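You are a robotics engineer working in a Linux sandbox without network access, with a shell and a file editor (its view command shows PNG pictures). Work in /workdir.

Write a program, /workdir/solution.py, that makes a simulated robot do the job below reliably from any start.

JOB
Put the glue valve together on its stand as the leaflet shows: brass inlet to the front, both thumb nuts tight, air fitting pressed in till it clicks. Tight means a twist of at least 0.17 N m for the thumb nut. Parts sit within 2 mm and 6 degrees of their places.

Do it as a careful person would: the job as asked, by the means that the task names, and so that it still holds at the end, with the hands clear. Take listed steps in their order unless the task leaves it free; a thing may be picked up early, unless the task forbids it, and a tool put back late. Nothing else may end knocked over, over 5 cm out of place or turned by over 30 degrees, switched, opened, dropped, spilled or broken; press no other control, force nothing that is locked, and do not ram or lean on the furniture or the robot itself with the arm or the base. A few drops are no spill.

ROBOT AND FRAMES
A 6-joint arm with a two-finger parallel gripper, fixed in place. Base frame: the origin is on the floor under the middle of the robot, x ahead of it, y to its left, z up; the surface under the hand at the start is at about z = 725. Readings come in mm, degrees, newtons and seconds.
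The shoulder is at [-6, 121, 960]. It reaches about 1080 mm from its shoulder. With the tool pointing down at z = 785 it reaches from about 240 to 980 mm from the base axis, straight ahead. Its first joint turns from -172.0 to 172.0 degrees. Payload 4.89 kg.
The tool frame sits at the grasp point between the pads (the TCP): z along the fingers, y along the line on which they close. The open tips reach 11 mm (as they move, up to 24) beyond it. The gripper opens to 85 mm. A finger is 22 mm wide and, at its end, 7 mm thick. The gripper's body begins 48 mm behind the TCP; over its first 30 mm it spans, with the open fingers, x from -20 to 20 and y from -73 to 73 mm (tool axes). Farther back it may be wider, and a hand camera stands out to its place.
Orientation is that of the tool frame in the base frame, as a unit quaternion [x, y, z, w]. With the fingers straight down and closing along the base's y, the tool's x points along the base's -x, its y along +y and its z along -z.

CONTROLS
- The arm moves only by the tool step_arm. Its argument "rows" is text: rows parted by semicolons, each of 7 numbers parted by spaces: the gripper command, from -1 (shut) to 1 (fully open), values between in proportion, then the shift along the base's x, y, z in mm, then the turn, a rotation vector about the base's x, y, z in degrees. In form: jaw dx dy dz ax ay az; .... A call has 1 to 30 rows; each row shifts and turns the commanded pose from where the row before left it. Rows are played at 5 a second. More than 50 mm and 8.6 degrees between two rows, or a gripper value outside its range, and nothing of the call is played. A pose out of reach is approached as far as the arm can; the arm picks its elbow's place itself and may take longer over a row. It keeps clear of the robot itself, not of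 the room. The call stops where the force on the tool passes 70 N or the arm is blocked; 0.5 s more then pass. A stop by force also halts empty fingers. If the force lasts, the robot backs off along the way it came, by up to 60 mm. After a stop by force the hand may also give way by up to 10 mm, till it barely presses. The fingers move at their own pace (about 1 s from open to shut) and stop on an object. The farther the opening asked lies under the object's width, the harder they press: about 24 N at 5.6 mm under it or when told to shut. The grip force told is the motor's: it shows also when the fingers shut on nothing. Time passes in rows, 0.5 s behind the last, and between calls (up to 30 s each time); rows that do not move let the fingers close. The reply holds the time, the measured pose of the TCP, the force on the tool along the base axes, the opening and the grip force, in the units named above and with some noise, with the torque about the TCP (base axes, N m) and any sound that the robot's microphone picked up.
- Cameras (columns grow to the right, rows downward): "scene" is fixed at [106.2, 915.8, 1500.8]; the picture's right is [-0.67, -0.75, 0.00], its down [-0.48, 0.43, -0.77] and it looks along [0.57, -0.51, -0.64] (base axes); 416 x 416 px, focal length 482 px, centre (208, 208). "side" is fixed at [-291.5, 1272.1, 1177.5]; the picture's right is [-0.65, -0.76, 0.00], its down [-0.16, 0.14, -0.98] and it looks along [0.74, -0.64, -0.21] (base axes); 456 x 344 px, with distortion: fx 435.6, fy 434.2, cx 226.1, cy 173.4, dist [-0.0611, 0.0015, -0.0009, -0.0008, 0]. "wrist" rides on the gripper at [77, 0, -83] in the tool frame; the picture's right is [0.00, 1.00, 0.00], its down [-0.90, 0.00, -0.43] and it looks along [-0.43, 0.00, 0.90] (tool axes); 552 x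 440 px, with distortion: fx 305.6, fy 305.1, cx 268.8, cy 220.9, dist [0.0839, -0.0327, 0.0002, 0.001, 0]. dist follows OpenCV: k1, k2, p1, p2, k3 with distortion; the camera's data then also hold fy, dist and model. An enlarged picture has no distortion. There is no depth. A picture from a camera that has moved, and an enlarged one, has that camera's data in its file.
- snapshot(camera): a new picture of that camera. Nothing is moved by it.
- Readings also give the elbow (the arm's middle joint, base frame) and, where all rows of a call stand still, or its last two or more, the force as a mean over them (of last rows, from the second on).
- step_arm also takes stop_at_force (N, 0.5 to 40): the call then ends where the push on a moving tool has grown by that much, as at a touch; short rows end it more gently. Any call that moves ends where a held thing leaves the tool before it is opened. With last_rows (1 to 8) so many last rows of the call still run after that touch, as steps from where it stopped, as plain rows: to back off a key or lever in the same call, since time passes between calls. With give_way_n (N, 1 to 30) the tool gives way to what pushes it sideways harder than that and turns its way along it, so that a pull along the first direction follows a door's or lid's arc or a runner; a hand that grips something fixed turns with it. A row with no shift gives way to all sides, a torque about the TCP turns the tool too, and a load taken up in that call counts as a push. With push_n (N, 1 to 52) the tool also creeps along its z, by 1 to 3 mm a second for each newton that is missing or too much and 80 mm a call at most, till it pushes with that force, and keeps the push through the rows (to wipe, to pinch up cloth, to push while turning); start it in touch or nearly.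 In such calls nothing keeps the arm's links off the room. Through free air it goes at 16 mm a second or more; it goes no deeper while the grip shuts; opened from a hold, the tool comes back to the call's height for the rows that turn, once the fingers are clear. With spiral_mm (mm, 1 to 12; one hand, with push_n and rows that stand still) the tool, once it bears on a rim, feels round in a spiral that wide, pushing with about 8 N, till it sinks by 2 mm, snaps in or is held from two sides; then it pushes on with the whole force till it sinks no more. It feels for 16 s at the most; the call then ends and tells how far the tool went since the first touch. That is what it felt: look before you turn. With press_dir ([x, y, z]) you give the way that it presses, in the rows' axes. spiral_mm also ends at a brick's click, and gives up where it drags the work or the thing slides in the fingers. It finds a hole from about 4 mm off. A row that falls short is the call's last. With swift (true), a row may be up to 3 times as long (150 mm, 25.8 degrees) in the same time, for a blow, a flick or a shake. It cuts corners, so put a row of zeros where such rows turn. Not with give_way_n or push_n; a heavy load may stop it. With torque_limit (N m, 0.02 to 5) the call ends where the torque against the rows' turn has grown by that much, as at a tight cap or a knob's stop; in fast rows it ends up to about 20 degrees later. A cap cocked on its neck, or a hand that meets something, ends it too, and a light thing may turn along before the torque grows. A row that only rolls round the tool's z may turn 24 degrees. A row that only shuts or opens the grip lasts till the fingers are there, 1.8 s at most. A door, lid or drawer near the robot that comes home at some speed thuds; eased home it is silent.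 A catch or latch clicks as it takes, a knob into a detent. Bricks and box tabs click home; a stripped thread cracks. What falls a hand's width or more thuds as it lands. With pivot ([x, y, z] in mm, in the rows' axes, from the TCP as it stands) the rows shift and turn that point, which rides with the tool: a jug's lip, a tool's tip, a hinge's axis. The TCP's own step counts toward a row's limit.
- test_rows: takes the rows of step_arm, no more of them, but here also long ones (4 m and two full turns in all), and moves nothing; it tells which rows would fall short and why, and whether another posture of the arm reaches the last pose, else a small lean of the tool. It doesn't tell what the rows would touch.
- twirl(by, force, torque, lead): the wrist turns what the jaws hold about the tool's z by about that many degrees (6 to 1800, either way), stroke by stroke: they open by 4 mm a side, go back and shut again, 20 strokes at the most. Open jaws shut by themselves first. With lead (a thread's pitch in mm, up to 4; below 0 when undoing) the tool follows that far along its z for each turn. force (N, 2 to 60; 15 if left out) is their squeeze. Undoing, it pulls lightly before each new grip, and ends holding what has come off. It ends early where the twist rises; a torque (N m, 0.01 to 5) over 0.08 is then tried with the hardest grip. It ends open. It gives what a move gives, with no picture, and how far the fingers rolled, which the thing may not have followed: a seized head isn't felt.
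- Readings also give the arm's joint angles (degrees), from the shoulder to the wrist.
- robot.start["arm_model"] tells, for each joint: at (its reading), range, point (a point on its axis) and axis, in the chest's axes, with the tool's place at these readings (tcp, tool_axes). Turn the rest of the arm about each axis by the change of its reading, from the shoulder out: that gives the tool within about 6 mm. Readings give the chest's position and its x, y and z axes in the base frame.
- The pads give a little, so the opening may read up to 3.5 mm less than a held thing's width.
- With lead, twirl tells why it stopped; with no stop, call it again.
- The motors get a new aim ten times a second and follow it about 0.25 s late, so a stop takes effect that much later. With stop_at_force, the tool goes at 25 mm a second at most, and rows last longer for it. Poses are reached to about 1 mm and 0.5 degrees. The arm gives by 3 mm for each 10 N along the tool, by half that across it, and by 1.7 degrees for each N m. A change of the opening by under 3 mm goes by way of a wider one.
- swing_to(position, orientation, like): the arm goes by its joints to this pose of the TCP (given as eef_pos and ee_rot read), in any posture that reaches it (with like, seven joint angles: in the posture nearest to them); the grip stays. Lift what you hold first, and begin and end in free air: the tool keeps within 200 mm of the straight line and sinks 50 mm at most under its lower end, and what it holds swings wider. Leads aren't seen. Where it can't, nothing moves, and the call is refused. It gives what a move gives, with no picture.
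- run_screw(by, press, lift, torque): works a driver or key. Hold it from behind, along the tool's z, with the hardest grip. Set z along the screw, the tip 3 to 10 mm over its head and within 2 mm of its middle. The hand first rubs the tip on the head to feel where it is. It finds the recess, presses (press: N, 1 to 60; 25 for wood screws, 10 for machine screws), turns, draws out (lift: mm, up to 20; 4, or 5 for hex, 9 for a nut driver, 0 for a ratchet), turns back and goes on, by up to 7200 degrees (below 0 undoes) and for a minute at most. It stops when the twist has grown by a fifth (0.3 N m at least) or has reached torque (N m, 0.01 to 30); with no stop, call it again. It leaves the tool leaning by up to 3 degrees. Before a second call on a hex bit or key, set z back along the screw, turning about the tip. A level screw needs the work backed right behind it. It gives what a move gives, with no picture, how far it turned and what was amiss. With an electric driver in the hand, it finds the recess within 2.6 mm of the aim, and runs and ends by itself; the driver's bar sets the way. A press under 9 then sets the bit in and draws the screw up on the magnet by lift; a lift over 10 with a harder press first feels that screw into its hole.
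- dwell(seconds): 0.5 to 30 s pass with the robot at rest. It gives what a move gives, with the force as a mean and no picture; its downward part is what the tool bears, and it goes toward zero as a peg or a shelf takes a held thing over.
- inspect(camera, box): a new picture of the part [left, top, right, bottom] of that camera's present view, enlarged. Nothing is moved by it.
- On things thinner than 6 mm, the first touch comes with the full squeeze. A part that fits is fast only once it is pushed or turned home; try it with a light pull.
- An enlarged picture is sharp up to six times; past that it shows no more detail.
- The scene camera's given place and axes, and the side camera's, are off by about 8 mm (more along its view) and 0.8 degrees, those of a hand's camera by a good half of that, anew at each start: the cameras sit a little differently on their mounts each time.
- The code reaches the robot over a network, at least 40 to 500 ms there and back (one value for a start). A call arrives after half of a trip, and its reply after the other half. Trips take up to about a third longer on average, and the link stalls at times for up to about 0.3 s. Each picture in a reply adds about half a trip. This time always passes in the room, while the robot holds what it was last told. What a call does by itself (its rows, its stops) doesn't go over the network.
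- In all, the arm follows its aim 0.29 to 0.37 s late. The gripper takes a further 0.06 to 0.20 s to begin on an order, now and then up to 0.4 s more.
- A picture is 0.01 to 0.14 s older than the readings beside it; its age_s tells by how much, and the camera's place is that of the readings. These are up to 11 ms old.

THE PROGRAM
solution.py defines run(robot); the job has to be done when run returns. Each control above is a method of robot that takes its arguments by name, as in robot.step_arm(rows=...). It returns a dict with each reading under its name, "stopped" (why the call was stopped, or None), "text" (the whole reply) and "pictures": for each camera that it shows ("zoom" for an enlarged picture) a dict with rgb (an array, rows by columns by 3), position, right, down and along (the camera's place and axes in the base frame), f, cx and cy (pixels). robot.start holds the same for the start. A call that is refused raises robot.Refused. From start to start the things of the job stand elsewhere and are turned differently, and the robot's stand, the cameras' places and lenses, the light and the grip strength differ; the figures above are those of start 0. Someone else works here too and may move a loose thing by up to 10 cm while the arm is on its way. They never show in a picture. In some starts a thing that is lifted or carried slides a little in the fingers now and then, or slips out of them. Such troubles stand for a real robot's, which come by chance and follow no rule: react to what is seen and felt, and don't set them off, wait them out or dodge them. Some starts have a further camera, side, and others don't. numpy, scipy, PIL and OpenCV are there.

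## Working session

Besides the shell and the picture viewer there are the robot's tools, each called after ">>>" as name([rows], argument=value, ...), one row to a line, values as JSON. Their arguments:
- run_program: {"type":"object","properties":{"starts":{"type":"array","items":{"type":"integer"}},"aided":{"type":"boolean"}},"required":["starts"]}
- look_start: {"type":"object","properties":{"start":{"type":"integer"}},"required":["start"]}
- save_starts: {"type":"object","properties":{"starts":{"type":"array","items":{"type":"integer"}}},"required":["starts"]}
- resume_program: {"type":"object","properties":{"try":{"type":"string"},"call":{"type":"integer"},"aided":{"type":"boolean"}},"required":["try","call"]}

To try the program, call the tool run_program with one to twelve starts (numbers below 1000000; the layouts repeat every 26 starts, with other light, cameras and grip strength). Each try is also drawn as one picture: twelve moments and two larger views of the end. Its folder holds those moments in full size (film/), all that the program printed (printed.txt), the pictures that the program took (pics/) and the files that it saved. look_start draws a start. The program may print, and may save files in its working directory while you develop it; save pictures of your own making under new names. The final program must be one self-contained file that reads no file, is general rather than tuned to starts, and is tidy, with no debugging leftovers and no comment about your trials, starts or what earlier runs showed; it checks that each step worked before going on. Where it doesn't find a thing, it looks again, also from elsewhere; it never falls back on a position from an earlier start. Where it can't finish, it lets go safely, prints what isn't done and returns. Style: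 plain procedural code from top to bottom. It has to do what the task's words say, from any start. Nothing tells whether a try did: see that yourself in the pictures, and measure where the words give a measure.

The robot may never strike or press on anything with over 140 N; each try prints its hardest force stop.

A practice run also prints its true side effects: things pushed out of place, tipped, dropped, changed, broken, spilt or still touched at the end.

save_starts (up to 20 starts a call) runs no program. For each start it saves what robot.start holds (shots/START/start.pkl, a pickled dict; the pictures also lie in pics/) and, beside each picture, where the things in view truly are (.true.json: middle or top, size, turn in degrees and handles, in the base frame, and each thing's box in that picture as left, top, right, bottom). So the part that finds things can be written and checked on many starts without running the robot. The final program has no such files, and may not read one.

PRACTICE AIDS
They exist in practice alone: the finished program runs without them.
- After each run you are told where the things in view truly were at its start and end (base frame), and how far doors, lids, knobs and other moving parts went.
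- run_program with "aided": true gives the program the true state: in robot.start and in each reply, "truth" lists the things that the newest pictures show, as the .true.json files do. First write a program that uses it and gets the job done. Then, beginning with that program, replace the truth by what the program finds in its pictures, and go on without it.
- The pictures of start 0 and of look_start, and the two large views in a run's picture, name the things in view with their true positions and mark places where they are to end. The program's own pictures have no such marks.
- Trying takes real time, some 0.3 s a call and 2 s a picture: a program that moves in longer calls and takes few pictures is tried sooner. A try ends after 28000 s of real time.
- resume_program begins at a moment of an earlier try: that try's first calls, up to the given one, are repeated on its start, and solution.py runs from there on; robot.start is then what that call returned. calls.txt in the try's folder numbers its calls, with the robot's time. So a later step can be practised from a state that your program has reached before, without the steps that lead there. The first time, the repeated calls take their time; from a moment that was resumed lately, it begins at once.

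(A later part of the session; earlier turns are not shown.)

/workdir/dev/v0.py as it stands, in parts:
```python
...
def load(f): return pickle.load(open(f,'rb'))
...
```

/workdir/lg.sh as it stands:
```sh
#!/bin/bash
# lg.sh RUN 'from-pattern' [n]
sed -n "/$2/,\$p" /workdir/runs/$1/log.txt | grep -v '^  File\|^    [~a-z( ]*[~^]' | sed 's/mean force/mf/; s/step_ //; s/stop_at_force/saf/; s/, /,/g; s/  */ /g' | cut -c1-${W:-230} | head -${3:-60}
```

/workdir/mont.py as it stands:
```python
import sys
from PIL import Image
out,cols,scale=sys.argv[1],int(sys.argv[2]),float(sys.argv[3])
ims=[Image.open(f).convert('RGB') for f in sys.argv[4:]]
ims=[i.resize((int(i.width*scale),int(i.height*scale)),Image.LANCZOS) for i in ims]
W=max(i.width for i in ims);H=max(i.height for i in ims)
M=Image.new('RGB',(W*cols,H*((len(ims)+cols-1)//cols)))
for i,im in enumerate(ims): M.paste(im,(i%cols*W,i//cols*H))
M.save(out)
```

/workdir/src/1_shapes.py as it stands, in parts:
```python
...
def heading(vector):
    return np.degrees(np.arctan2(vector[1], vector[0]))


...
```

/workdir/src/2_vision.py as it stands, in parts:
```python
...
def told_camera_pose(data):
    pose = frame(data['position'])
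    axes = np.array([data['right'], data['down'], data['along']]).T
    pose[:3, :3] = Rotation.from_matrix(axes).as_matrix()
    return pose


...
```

```bash
cd /workdir && ./lg.sh 014_start5 '> put_needle' 16; ./lg.sh 014_start5 '> put_plate (air' 14;  W=520 ./lg.sh 014_start5 '> pick_up (first' 200 | grep -v '^ #[0-9]* [0-9]*x d[^{]*$' | head -80;  W=420 ./lg.sh 014_start5 '> put_fitting'
```

```text
> put_needle (piston needle) #130 cpu26
 #131 3x d[ 0. 0. 58.2] -> [489.9,194.2,854.1] F[-0.9,0.4,-0.4] T[0.03,-0.01,0.02] gap18.8 g34.8 
 #132 16x d[228.9 231.4 51.7] -> [720.6,425.0,905.6] F[0.3,-0.1,-0.5] T[0.0,0.05,0.01] gap18.8 g34.3 
 in hand o32 [27.3 0.9 51.9 | z0.4 x-0.3 y-136.4] was [26.2 -0.1 49.8 | z0.2 x-0.0 y-134.9] 0.65
 #134 6x d[ -1.1 1.4 -46.1] -> [719.3,426.8,859.2] F[0.2,0.2,-1.0] T[0.01,-0.01,-0.01] gap18.8 g35.0 
 #135 2x d[ 0.2 -0.4 0.3] -> [719.3,426.7,859.3] F[-0.6,-0.9,-0.9] T[0.01,0.01,-0.02] gap18.8 g34.4 
 #136 11x d[ 0.2 -0.3 -10.8] {'saf': 4} -> [718.9,426.1,848.1] F[0.5,0.4,-1.1] T[0.0,-0.03,0.01] gap18.8 g35.4 
 #137 14x d[ 0.6 0.3 -27.6] {'saf': 4} -> [719.3,426.1,825.9] F[-0.5,0.2,0.0] T[0.04,0.02,0.05] gap18.8 g35.1 STOP stopped in row 14: force
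 #138 2x d[0. 0. 0.] -> [719.3,426.1,825.9] F[-0.5,0.5,0.8] T[-0.01,0.0,0.0] gap18.8 g34.8 mf: [0.2,-0.17,0.31]
 #139 2x d[0. 0. 0.] -> [719.3,426.1,825.9] F[-0.8,-0.7,-0.4] T[0.0,0.03,0.0] gap26.1 g0.1 mf: [0.15,0.14,0.15]
 #140 6x d[ 0. 0. 45.] -> [719.1,426.2,870.4] F[0.3,-0.2,0.3] T[0.01,-0.03,0.01] gap26.1 g0.0 
> pick_up (air cylinder) #140 cpu27
 #141 2x d[0. 0. 0.] -> [719.1,426.3,870.4] F[-0.2,-0.7,-0.1] T[0.02,0.01,-0.04] gap85.1 g0.0 mf: [0.25,-0.19,0.04]
 #142 9x d[ 24.2 -185.1 -23.2] -> [742.4,242.6,848.3] F[0.4,0.3,0.9] T[-0.01,0.01,-0.02] gap85.1 g0.0 
 refine o33 #143 air cylinder 1 (0.96,[741.4 181.1 723.9 | z70.2 x0.1 y-0.1]) moved 1.1
 refine o34 #143 air cylinder 1 (0.95,[742.1 182.3 723.4 | z70.2 x-0.6 y-3.6]) moved 1.2
> put_plate (air cylinder) #152 cpu28
 #153 5x d[ 0. 0. 92.7] -> [742.0,182.1,895.0] F[0.1,-0.3,-0.5] T[-0.02,0.0,0.02] gap34.0 g34.6 
 #154 16x d[-21.9 259.1 -0.9] -> [718.7,442.2,893.7] F[-0.8,0.1,-1.5] T[-0.03,0.0,0.0] gap34.0 g34.8 
 #155 2x d[ 1.4 -1. -7.3] -> [720.2,440.3,885.9] F[-0.1,-0.6,-1.5] T[0.01,0.01,-0.01] gap34.0 g34.7 
 in hand o38 [-5.8 0.6 33.6 | z-90.0 x0.6 y179.9] was [-1.4 1.1 34.3 | z-90.3 x0.4 y179.9] 0.88
 #157 2x d[-0.6 -3.4 -9.2] -> [719.7,437.4,877.3] F[-0.7,-0.8,-2.0] T[0.02,0.01,0.0] gap34.0 g34.5 
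 #158 2x d[-0.1 -0.5 -0.6] -> [719.8,436.2,876.3] F[-0.1,-0.3,-1.0] T[-0.02,-0.01,-0.03] gap34.0 g34.2 
 #159 2x d[-0.2 0.7 0.4] -> [720.0,437.6,877.0] F[-0.3,0.2,-1.2] T[-0.02,-0.01,-0.03] gap34.0 g34.5 
 #160 2x d[-0.4 -0.7 -0.3] -> [719.0,436.8,876.5] F[0.5,-0.7,-0.7] T[0.0,0.01,0.02] gap34.0 g35.1 
 #161 2x d[0.6 0.1 0.2] -> [720.6,436.8,876.4] F[-0.1,-0.7,-1.0] T[-0.01,-0.01,0.0] gap34.0 g34.3 
 #162 2x d[-1. 0.1 0.3] -> [719.2,436.8,876.7] F[-0.2,0.8,-1.2] T[0.01,-0.04,0.0] gap34.0 g34.9 
 #163 12x d[ 0.4 0.1 -11. ] {'saf': 5} -> [719.5,436.7,866.4] F[-1.1,-0.3,-1.1] T[-0.01,0.04,0.0] gap34.0 g34.6 
 #164 12x d[ 0.1 0.2 -35.7] {'saf': 8} -> [719.2,437.0,834.6] F[-0.2,-1.3,0.5] T[0.02,0.04,0.0] gap34.0 g34.7 STOP stopped in row 12: force
 #165 2x d[0. 0. 0.] -> [719.2,436.7,834.7] F[2.2,1.5,-0.8] T[0.05,-0.04,0.01] gap34.0 g34.9 mf: [1.59,0.78,-0.42]
> pick_up (first thumb nut) #192 cpu29
 refine o45 #195 first thumb nut 1 (0.97,[586.3 759.5 725.9 | z-12.0 x0.0 y-0.0]) moved 1.1
 refine o46 #195 first thumb nut 1 (0.97,[586.2 759.4 726.0 | z-12.0 x-0.2 y0.0]) moved 1.1
 refine o47 #197 first thumb nut 2 (0.90,[586.4 759.5 724.6 | z-12.1 x0.0 y-0.0]) moved 0.5
 refine o48 #197 first thumb nut 2 (0.90,[586.5 759.5 724.6 | z-12.1 x0.4 y-0.3]) moved 0.6
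 measure (first thumb nut) = True
 best_grasp (first thumb nut) = grasp[584.6 757.4 756.9 | z47.9 x-0.0 y168.0] w25.0 gap41.0 direct=False cost53 spare52
 refine o49 #200 first thumb nut 1 (0.81,[586.2 759.2 725.3 | z-12.1 x-0.0 y-0.0]) moved 0.8
 still_there (first thumb nut) = True
 #201 12x d[ -0.7 0. -44.6] {'saf': 5} -> [583.8,757.3,757.3] F[0.0,-0.4,0.2] T[-0.01,0.0,0.01] gap41.2 g0.1 
> lay_down () #203 cpu30
!! lay_down: the first thumb nut left the fingers #204
> pick_up (first thumb nut) #204 cpu30
 note_sightings ((.)) = (first thumb nut)
 refine o50 #209 first thumb nut 1 (0.95,[538.8 653.5 726.0 | z12.0 x0.0 y-0.0]) moved 1.0
 refine o51 #209 first thumb nut 1 (0.95,[538.9 653.6 726.1 | z12.0 x0.3 y-0.4]) moved 1.1
 refine o52 #211 first thumb nut 2 (0.88,[538.9 653.4 724.5 | z11.8 x0.0 y-0.0]) moved 0.7
 refine o53 #211 first thumb nut 2 (0.88,[538.9 653.5 724.5 | z11.8 x0.2 y-0.1]) moved 0.7
 measure (first thumb nut) = True
 best_grasp (first thumb nut) = grasp[538.9 653.4 755.0 | z41.8 x0.0 y180.0] w25.0 gap41.0 direct=True cost0 spare115
 refine o54 #214 first thumb nut 1 (0.79,[538.7 653.2 725.1 | z11.8 x-0.0 y0.0]) moved 0.7
 still_there (first thumb nut) = True
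 #215 12x d[ 0.4 -0.1 -44.3] {'saf': 5} -> [538.6,653.4,754.8] F[0.7,-0.1,-0.4] T[0.01,0.01,0.02] gap41.4 g0.0 
> put_nut (first thumb nut) #217 cpu31
 in hand o55 [0.4 2.4 30.1 | z30.0 x-0.2 y-179.7] was [-0.3 0.0 30.6 | z30.0 x-0.1 y179.9] 0.84
 #228 9x d[-0.1 0.3 -8.7] {'saf': 4} -> [720.5,466.4,869.3] F[0.0,-0.6,-0.2] T[0.0,-0.02,0.02] gap25.0 g34.6 STOP stopped in row 6: force
 #230 twirl 1x d[0. 0. 0.] {'by': 1800,'force': 15,'torque': 0.25,'lead': 1} -> [719.9,465.9,866.7] F[-0.2,-0.4,-0.7] T[0.02,-0.01,0.0] gap37.8 g0.0 mf: [-0.18,0.2,0.14] | fingers rolled: 1060.0 | strokes: 7
 #231 twirl 1x d[0. 0. 0.] {'by': 1800,'force': 15,'torque': 0.25,'lead': 1} -> [720.4,466.0,865.5] F[0.4,0.4,-0.1] T[-0.01,0.02,0.0] gap37.8 g0.0 mf: [0.01,-0.01,0.08] | fingers rolled: 900.0 | strokes: 6
 #232 twirl 1x d[0. 0. 0.] {'by': 1800,'force': 15,'torque': 0.25,'lead': 1} -> [720.2,466.1,865.3] F[0.4,0.0,0.6] T[-0.04,-0.01,0.02] gap37.1 g0.0 STOP mf: [-0.01,0.27,-0.05] | fingers rolled: 229.0 | strokes: 4 | stopped: the twist at the wrist rose to the torque asked for
> pick_up (second thumb nut) #233 cpu32
 refine o56 #236 first thumb nut 1 (0.97,[728.4 666.2 725.9 | z-12.0 x0.1 y-0.0]) moved 1.1
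 refine o57 #236 first thumb nut 1 (0.97,[728.3 666.2 725.9 | z-12.0 x-0.1 y0.1]) moved 1.1
 refine o58 #238 first thumb nut 2 (0.89,[728.3 666.0 724.0 | z-12.2 x0.1 y-0.0]) moved 0.9
 refine o59 #238 first thumb nut 2 (0.89,[728.4 665.7 724.0 | z-12.2 x-1.1 y-0.5]) moved 0.9
 measure (second thumb nut) = True
 best_grasp (second thumb nut) = grasp[726.0 664.5 756.3 | z32.8 x0.0 y167.9] w25.0 gap41.0 direct=False cost53 spare31
 refine o60 #244 first thumb nut 1 (0.83,[727.9 665.7 725.0 | z-12.3 x0.0 y-0.0]) moved 1.2
 still_there (second thumb nut) = True
 #245 12x d[ 0. 0.1 -44.8] {'saf': 5} -> [725.2,664.6,756.5] F[0.4,0.3,0.1] T[0.01,-0.02,0.0] gap41.8 g0.1 
> lay_down () #247 cpu32
 #249 24x d[ -0.8 0.9 -46.5] {'saf': 3} -> [572.5,610.2,756.7] F[0.2,-0.8,0.7] T[0.04,-0.01,-0.01] gap24.2 g34.8 STOP stopped in row 24: force
> pick_up (second thumb nut) #252 cpu33
 refine o61 #255 first thumb nut 1 (0.90,[573.0 614.0 726.1 | z-8.2 x-0.0 y-0.0]) moved 2.2
 refine o62 #255 first thumb nut 1 (0.90,[573.0 613.9 726.1 | z-8.2 x-0.3 y-0.0]) moved 2.3
 refine o63 #257 first thumb nut 2 (0.81,[572.8 614.0 724.0 | z-8.3 x-0.0 y-0.0]) moved 0.5
 refine o64 #257 first thumb nut 2 (0.81,[572.8 614.0 724.0 | z-8.3 x-0.2 y0.0]) moved 0.5
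 measure (second thumb nut) = True
 best_grasp (second thumb nut) = grasp[572.8 614.0 754.6 | z36.7 x-0.0 y180.0] w25.0 gap41.0 direct=True cost0 spare125
 refine o65 #260 first thumb nut 1 (0.80,[573.1 613.9 725.1 | z-8.4 x-0.0 y-0.0]) moved 1.1
 still_there (second thumb nut) = True
 #261 12x d[ -0.1 0. -45. ] {'saf': 5} -> [573.1,614.2,754.2] F[-0.4,-0.2,-0.1] T[0.01,0.04,0.0] gap41.6 g0.0 
> put_nut (second thumb nut) #263 cpu34
 in hand o66 [0.8 2.4 28.7 | z45.2 x-0.1 y-179.7] was [0.3 0.2 30.4 | z45.2 x-0.1 y-179.8] 0.82
 #271 9x d[-0.1 -0.4 -8.5] {'saf': 4} -> [720.3,414.1,868.5] F[0.5,-0.4,0.1] T[-0.05,0.04,0.0] gap24.4 g34.1 STOP stopped in row 4: force
 #273 twirl 1x d[0. 0. 0.] {'by': 1800,'force': 15,'torque': 0.25,'lead': 1} -> [720.3,413.8,866.3] F[-0.2,-0.1,-1.0] T[-0.01,0.02,0.02] gap37.0 g0.0 mf: [0.07,-0.06,0.06] | fingers rolled: 1040.0 | strokes: 7
 #274 twirl 1x d[0. 0. 0.] {'by': 1800,'force': 15,'torque': 0.25,'lead': 1} -> [720.3,414.2,865.0] F[0.4,-0.1,0.2] T[0.0,-0.03,0.0] gap37.0 g0.1 mf: [-0.07,-0.03,0.07] | fingers rolled: 900.0 | strokes: 6
 #275 twirl 1x d[0. 0. 0.] {'by': 1800,'force': 15,'torque': 0.25,'lead': 1} -> [719.8,413.8,864.7] F[0.7,0.0,0.1] T[-0.01,-0.04,0.01] gap37.0 g0.1 STOP mf: [0.05,0.04,0.05] | fingers rolled: 229.0 | strokes: 4 | stopped: the twist at the wrist rose to the torque asked for
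> pick_up (air fitting) #276 cpu34
 refine o67 #279 air fitting 1 (0.98,[758.9 302.4 755.1 | z0.1 x0.1 y0.0]) moved 1.2
 refine o68 #279 air fitting 1 (0.98,[759.1 302.3 755.0 | z0.1 x-0.1 y-0.3]) moved 1.2
 refine o69 #281 air fitting 2 (0.89,[759.0 302.4 755.3 | z-0.5 x0.1 y-0.0]) moved 1.0
 refine o70 #281 air fitting 2 (0.92,[759.6 302.7 755.2 | z0.1 x0.7 y-1.0]) moved 1.3
 measure (air fitting) = True
 best_grasp (air fitting) = grasp[759.0 302.3 805.6 | z14.5 x0.1 y179.9] w13.6 gap29.6 direct=True cost0 spare160
 refine o71 #284 air fitting 1 (0.84,[759.7 302.4 755.1 | z-0.8 x0.1 y-0.2]) moved 0.7
 still_there (air fitting) = True
 #285 12x d[ -0.5 0.6 -45.2] {'saf': 5} -> [759.8,302.5,805.8] F[0.0,-0.4,-0.9] T[0.0,0.01,0.01] gap29.3 g0.1 
> put_fitting (air fitting) #287 cpu35
 in hand o72 [-3.6 -0.3 50.5 | z14.9 x1.5 y179.6] was [0.5 0.0 50.7 | z14.9 x-0.2 y179.6] 0.71
 #298 14x d[ 0.2 -0.5 -13.7] {'saf': 6} -> [719.7,439.5,873.5] F[0.9,0.8,0.5] T[-0.01,0.08,-0.01] gap15.2 g34.4 STOP heard: snap | stopped in row 14: force
 #300 8x d[0. 0. 0.] {'push_n': 30} -> [719.6,439.8,862.6] F[-2.3,-0.2,22.2] T[-0.01,-0.06,0.0] gap14.7 g35.1 mf: [-2.4,-0.17,18.94]
!! put_fitting: the arm fell short #302
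Traceback (most recent call last):
<run_path>.Setback: the arm fell short
> put_fitting (air fitting) #287 cpu35
 #288 5x d[ 0. 0. 95.1] -> [758.5,300.8,943.9] F[0.4,-0.7,0.6] T[0.05,-0.01,-0.02] gap15.2 g35.3 
 #289 12x d[-39.3 142.4 0.2] -> [718.7,443.6,944.7] F[-0.3,-0.6,0.3] T[-0.03,-0.01,0.0] gap15.2 g34.6 
 #290 3x d[ 0.5 -0.4 -41.9] -> [720.2,443.5,902.7] F[-0.4,0.5,-0.3] T[0.01,-0.02,-0.02] gap15.2 g35.1 
 in hand o72 [-3.6 -0.3 50.5 | z14.9 x1.5 y179.6] was [0.5 0.0 50.7 | z14.9 x-0.2 y179.6] 0.71
 #292 3x d[ 0. -4.8 -17.1] -> [719.9,437.8,884.7] F[-0.7,-0.2,-0.3] T[0.0,0.0,0.0] gap15.2 g35.4 
 #293 2x d[0.3 0.9 0.9] -> [719.9,439.2,886.0] F[0.6,0.1,0.3] T[0.02,-0.03,-0.03] gap15.2 g35.2 
 #294 2x d[ 0.3 -0.5 -0.4] -> [720.6,438.3,885.9] F[0.7,1.1,-0.7] T[-0.01,-0.03,-0.01] gap15.2 g34.5 
 #295 2x d[-0.4 0.4 -0.3] -> [719.7,439.0,884.9] F[-0.1,-0.4,-0.1] T[0.0,-0.01,-0.01] gap15.2 g34.1 
 #296 2x d[ 0.5 -0.3 0.7] -> [720.9,438.4,886.6] F[0.3,-0.2,0.0] T[0.01,-0.02,-0.01] gap15.2 g34.2 
 #297 2x d[-0.7 0.3 -1. ] -> [720.0,439.2,885.3] F[-0.3,-0.8,-0.2] T[0.01,0.0,0.02] gap15.2 g34.8 
 #298 14x d[ 0.2 -0.5 -13.7] {'saf': 6} -> [719.7,439.5,873.5] F[0.9,0.8,0.5] T[-0.01,0.08,-0.01] gap15.2 g34.4 STOP heard: snap | stopped in row 14: force
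 #299 2x d[0. 0. 0.] -> [719.7,439.5,873.5] F[0.0,0.1,-0.3] T[0.03,0.03,-0.04] gap15.2 g35.4 mf: [0.87,0.76,0.39]
 #300 8x d[0. 0. 0.] {'push_n': 30} -> [719.6,439.8,862.6] F[-2.3,-0.2,22.2] T[-0.01,-0.06,0.0] gap14.7 g35.1 mf: [-2.4,-0.17,18.94]
 #301 2x d[0. 0. 0.] -> [719.5,439.7,862.6] F[0.0,-0.1,0.5] T[0.02,-0.01,0.0] gap20.9 g0.2 mf: [-0.08,0.21,0.18]
 #302 6x d[ 0. 0. 45.] -> [719.1,439.0,895.1] F[0.2,-0.9,-0.6] T[0.01,0.0,0.03] gap20.9 g0.1 
!! put_fitting: the arm fell short #302
Traceback (most recent call last):
<run_path>.Setback: the arm fell short

end cpu 35.703323818
```

```bash
cd /workdir && python3 mont.py pics/a.png 4 1.2 runs/014_start5/o0{32,55,66,72,49,54,71,44}.jpg; ./lg.sh 014_start5 '> put_nut' 14;  ./lg.sh 014_start5 '> lay_down' 4; grep twirl runs/014_start5/calls.txt
```

```text
> put_nut (first thumb nut) #217 cpu31
 #218 5x d[ 0. 0. 93.7] -> [538.7,653.5,892.8] F[0.4,-0.5,-0.8] T[0.01,-0.03,0.01] gap25.0 g35.0 
 #219 10x d[ 180.2 -185.2 1.3] -> [719.5,468.0,894.8] F[0.2,0.0,-0.5] T[0.01,-0.01,0.01] gap25.0 g35.4 
 #220 2x d[ -0.6 0.3 -12.1] -> [718.2,468.4,883.2] F[-0.3,0.0,-0.4] T[0.01,-0.01,-0.02] gap25.0 g35.3 
 in hand o55 [0.4 2.4 30.1 | z30.0 x-0.2 y-179.7] was [-0.3 0.0 30.6 | z30.0 x-0.1 y179.9] 0.84
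 #222 3x d[ 2.4 -1.8 -10. ] -> [721.2,466.7,873.0] F[0.5,0.6,-0.6] T[-0.01,0.03,-0.01] gap25.0 g35.0 
 #223 2x d[-0.6 -0.1 0.2] -> [721.2,466.7,872.8] F[0.5,-0.5,-0.1] T[0.0,0.02,0.0] gap25.0 g34.6 
 #224 2x d[-0.6 -0.1 0.4] -> [719.8,466.6,873.5] F[0.5,-0.1,-1.2] T[-0.02,-0.04,-0.03] gap25.0 g34.7 
 #225 2x d[ 0.8 0. -0.3] -> [719.9,466.3,873.2] F[0.0,0.5,-1.2] T[-0.01,-0.01,-0.02] gap25.0 g34.4 
 #226 2x d[0.7 0.3 0. ] -> [721.0,467.1,873.0] F[0.2,0.3,0.1] T[0.01,-0.01,0.01] gap25.0 g34.9 
 #227 2x d[-0.4 -0.5 0.2] -> [720.7,466.3,872.9] F[-0.1,0.3,-1.0] T[-0.01,-0.04,0.01] gap25.0 g34.9 
 #228 9x d[-0.1 0.3 -8.7] {'saf': 4} -> [720.5,466.4,869.3] F[0.0,-0.6,-0.2] T[0.0,-0.02,0.02] gap25.0 g34.6 STOP stopped in row 6: force
 #229 2x d[0. 0. 0.] -> [720.5,466.4,869.3] F[0.0,-0.2,-0.7] T[0.03,0.01,-0.02] gap25.0 g34.5 mf: [0.01,0.19,0.14]
 #230 twirl 1x d[0. 0. 0.] {'by': 1800,'force': 15,'torque': 0.25,'lead': 1} -> [719.9,465.9,866.7] F[-0.2,-0.4,-0.7] T[0.02,-0.01,0.0] gap37.8 g0.0 mf: [-0.18,0.2,0.14] | fingers rolled: 1060.0 | strokes: 7
> lay_down () #203 cpu30
 #204 6x d[ -55.6 -112.8 -4.3] -> [529.5,644.1,797.0] F[-0.2,-0.3,0.4] T[-0.01,-0.01,0.02] gap0.0 g19.4 
!! lay_down: the first thumb nut left the fingers #204
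> pick_up (first thumb nut) #204 cpu30
230 486.6 s twirl
231 549.7 s twirl
232 585.1 s twirl
273 724.0 s twirl
274 786.9 s twirl
275 822.3 s twirl
```

View /workdir/pics/a.png

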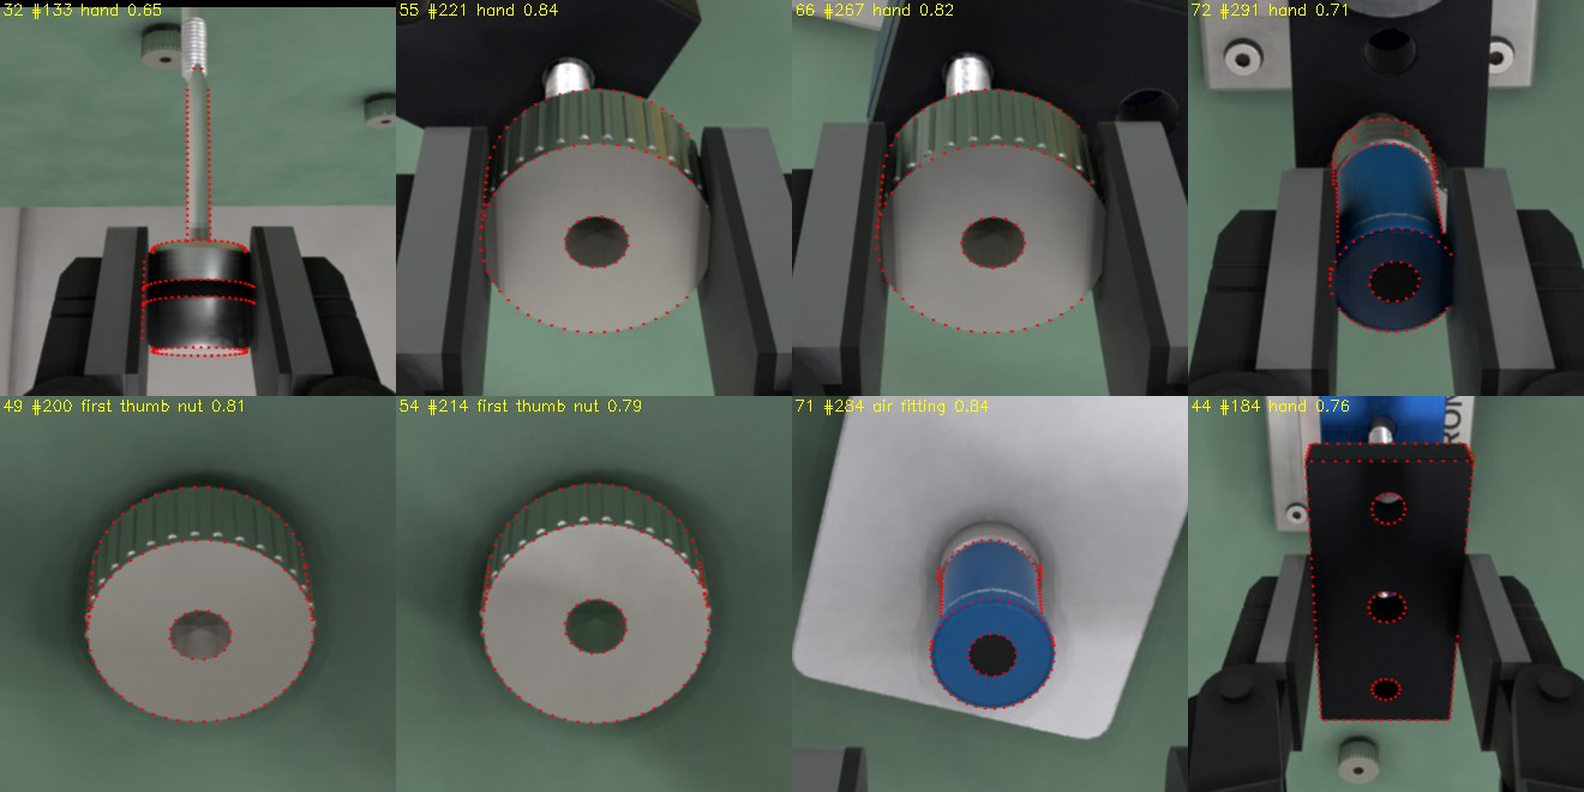

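View /workdir/runs/014_start5/film.png

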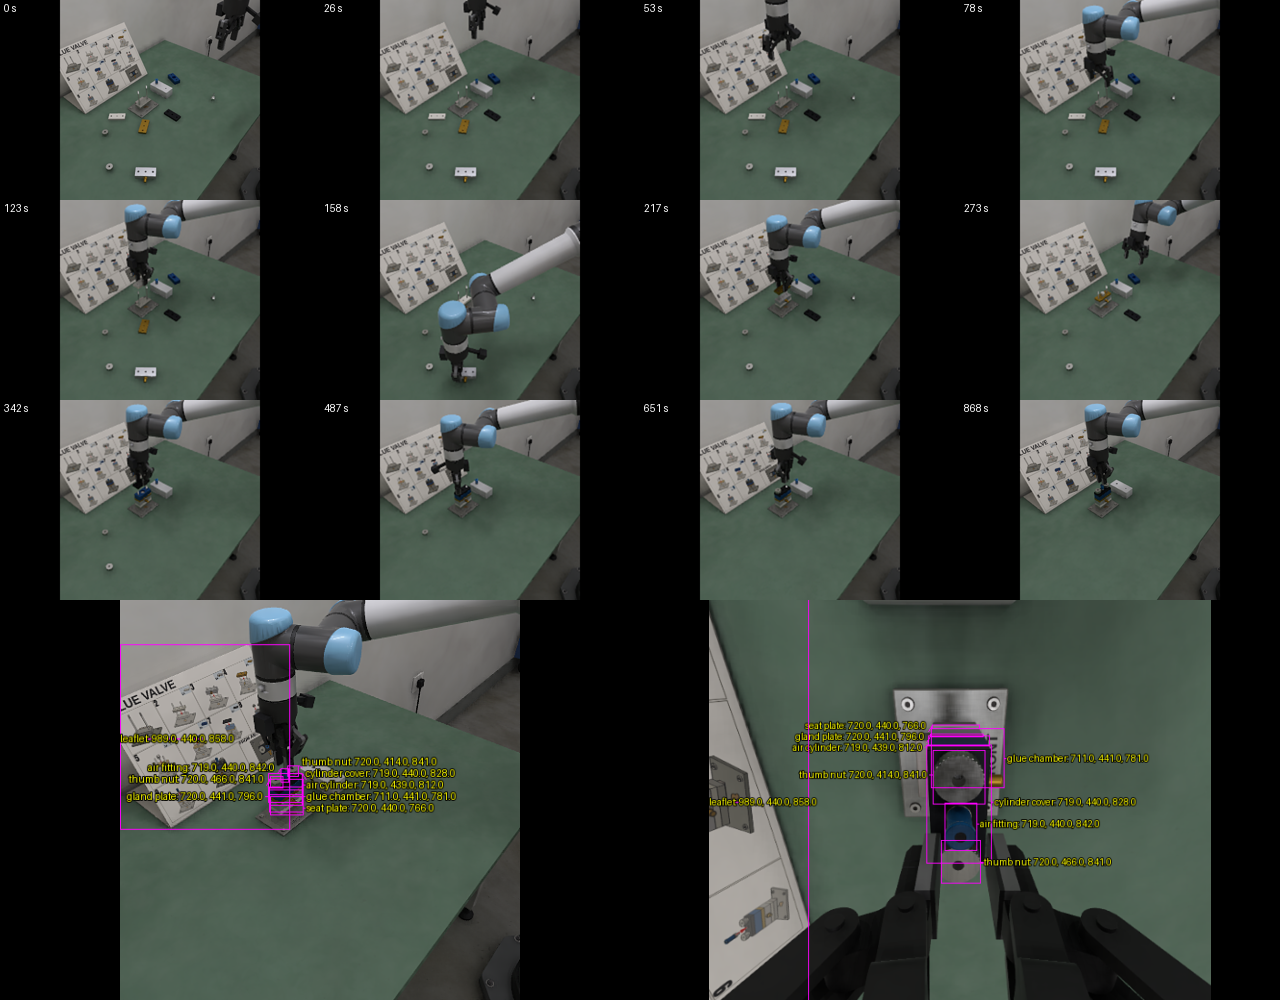

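```bash
cd /workdir && cat > dev/c1.py <<'E'
exec(open('/workdir/dev/lib.py').read())
import re
run=sys.argv[1]
n,a,c,b=pickle.load(open(sorted(glob.glob(f'runs/{run}/state*.pkl'))[0],'rb'))
calls=[l.split() for l in open(f'runs/{run}/calls.txt') if l[0].isdigit()]
ins=[int(l[0]) for l in calls if l[-1]=='inspect']
pos={int(m[1]):eval(m[2]) for m in re.finditer(r'#(\d+) \w+ \d+x .*?-> (\[.*?\])',open(f'runs/{run}/log.txt').read())}
print(c['mount'].round(2))
for k,f in list(zip(ins,sorted(glob.glob(f'runs/{run}/pics/*zoom.json'))))[::3]:
    d=json.load(open(f)); T=told_camera_pose(d)@inv(c['mount'])
    if k-1 in pos: print(k,pos[k-1],(T[:3,3]-pos[k-1]).round(1),round(heading(T[:,0])))
print(d)
E
python3 dev/c1.py 014_start5
```

```text
[[ -0.    -0.9   -0.43  77.64]
 [  1.    -0.     0.     2.1 ]
 [ -0.    -0.43   0.9  -82.46]
 [  0.     0.     0.     1.  ]]
3 [536.1, -120.6, 1025.7] [-0.2  0.1 -0.4] 166
9 [341.1, 573.1, 1036.5] [ 1.7  1.9 -0.4] -116
15 [659.8, -219.1, 1038.6] [-0.7  0.3 -0.3] 160
21 [578.8, 553.7, 1037.9] [1.6 1.5 0.1] -133
27 [862.6, 322.8, 1043.1] [ 0.6  0.6 -0.2] -158
33 [708.8, 443.6, 1027.1] [ 0.1 -0.  -0.6] 180
39 [713.2, 436.4, 895.3] [-3.1  1.6 -0. ] 90
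45 [694.4, 411.2, 931.6] [ 1.2  1.8 -0.1] -125
51 [717.4, 606.7, 843.4] [-0.5  4.8 -0.1] -36
65 [718.9, 442.2, 876.8] [1.2 3.1 0.2] -90
81 [486.1, 703.4, 799.3] [ 1.2  1.3 -0.2] -141
100 [632.9, 540.2, 857.0] [1.2 3.3 0.1] -92
122 [512.8, 227.1, 845.6] [ 1.5  3.1 -0.3] -99
133 [720.6, 425.0, 905.6] [1.4 2.4 0.5] -90
149 [742.3, 181.0, 802.3] [-0.8  0.2 -0.2] 161
173 [582.0, 406.6, 858.2] [ 1.4  2.8 -0.1] -97
195 [532.8, 780.3, 847.2] [-1.2  4.7 -0.2] -20
207 [506.4, 699.9, 968.1] [ 0.9  4.1 -0.6] -66
214 [538.5, 653.5, 799.3] [ 1.4  1.3 -0.2] -138
238 [628.7, 668.6, 813.8] [-2.1  4.5 -0.3] -1
257 [581.1, 614.5, 861.2] [ 0.7  0.7 -0. ] -160
279 [805.4, 336.7, 886.8] [ 1.3  1.4 -0.3] -142
291 [720.2, 443.5, 902.7] [ 1.4  3.4 -0.1] -90
{'position': [719.0, 369.7, 985.4], 'right': [-1.0, 0.006, -0.0], 'down': [0.0054, 0.9056, 0.4239], 'along': [0.0026, 0.4239, -0.9056], 'f': 1022.5, 'cx': 259.1, 'cy': 80.5, 'age_s': 0.023}
```

```bash
cd /workdir && python3 - <<'E'
import pickle,glob,numpy as np
for f in sorted(glob.glob('shots/*/start.pkl'),key=lambda f:int(f.split('/')[1])):
    s=pickle.load(open(f,'rb')); sh=np.array(s['arm_model']['point'][0])+s['chest position']; d=np.array(s['eef_pos'])-sh
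    print(f.split('/')[1],s['eef_pos'],round(np.degrees(np.arctan2(d[1],d[0]))),sh.round(),end=' | ')
print(s.keys())
E
```

```text
0 [369.7, 323.1, 1015.4] 46 [ 60.  -0. 960.] | 1 [580.9, 176.0, 1069.5] 19 [ 60.   0. 960.] | 2 [602.2, 138.3, 1036.3] 14 [ 60.  -0. 960.] | 3 [566.8, -11.8, 1088.8] -1 [ 60.  -0. 960.] | 4 [330.6, 404.1, 1058.4] 56 [ 60.   0. 960.] | 5 [439.9, 281.9, 1094.7] 37 [ 60.  -0. 960.] | 6 [550.2, 105.1, 1092.5] 12 [ 60.   0. 960.] | 7 [614.5, 6.3, 1117.9] 1 [ 60.   0. 960.] | 8 [551.3, -102.3, 1119.3] -12 [ 60.   0. 960.] | 9 [559.7, 33.2, 1088.9] 4 [ 60.   0. 960.] | 10 [578.3, -182.7, 1052.2] -19 [ 60.   0. 960.] | 11 [225.7, 579.8, 1069.5] 74 [ 60.   0. 960.] | 12 [510.3, -132.9, 1036.2] -16 [ 60.   0. 960.] | 13 [559.3, -38.2, 1110.6] -4 [ 60.   0. 960.] | 14 [387.9, 363.1, 1109.4] 48 [ 60.  -0. 960.] | 15 [304.5, 537.1, 1109.9] 66 [ 60.  -0. 960.] | 16 [492.1, -153.9, 1037.2] -20 [ 60.  -0. 960.] | 17 [328.9, 490.4, 1078.0] 61 [ 60.  -0. 960.] | 18 [568.2, -57.0, 1107.0] -6 [ 60.   0. 960.] | 19 [246.7, 370.6, 1076.0] 63 [ 60.  -0. 960.] | 20 [274.0, 352.4, 1061.1] 59 [ 60.   0. 960.] | 21 [592.9, 5.3, 1108.4] 1 [ 60.   0. 960.] | 22 [332.7, 450.8, 1031.0] 59 [ 60.   0. 960.] | 23 [545.3, 128.7, 1022.1] 15 [ 60.   0. 960.] | 24 [190.8, 404.3, 1022.8] 72 [ 60.   0. 960.] | 25 [483.8, -85.5, 1015.3] -11 [ 60.   0. 960.] | 26 [227.9, 431.5, 1123.3] 69 [ 60.   0. 960.] | 36 [472.4, 399.0, 1111.6] 44 [ 60.   0. 960.] | 43 [453.2, -128.7, 1098.3] -18 [ 60.   0. 960.] | 45 [554.3, -83.4, 1104.3] -10 [ 60.   0. 960.] | 48 [557.2, -247.3, 1067.8] -26 [ 60.   0. 960.] | 69 [423.3, -96.0, 1080.3] -15 [ 60.   0. 960.] | 1017 [336.4, 464.4, 1059.6] 59 [ 60.  -0. 960.] | 500013 [554.1, -84.3, 1122.8] -10 [ 60.   0. 960.] | dict_keys(['stopped', 'text', 't',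 'eef_pos', 'ee_rot', 'contact_force', 'ft_torque', 'finger_gap', 'gripper_force', 'joint angles', 'elbow', 'chest position', 'chest axes', 'pictures', 'arm_model'])
```

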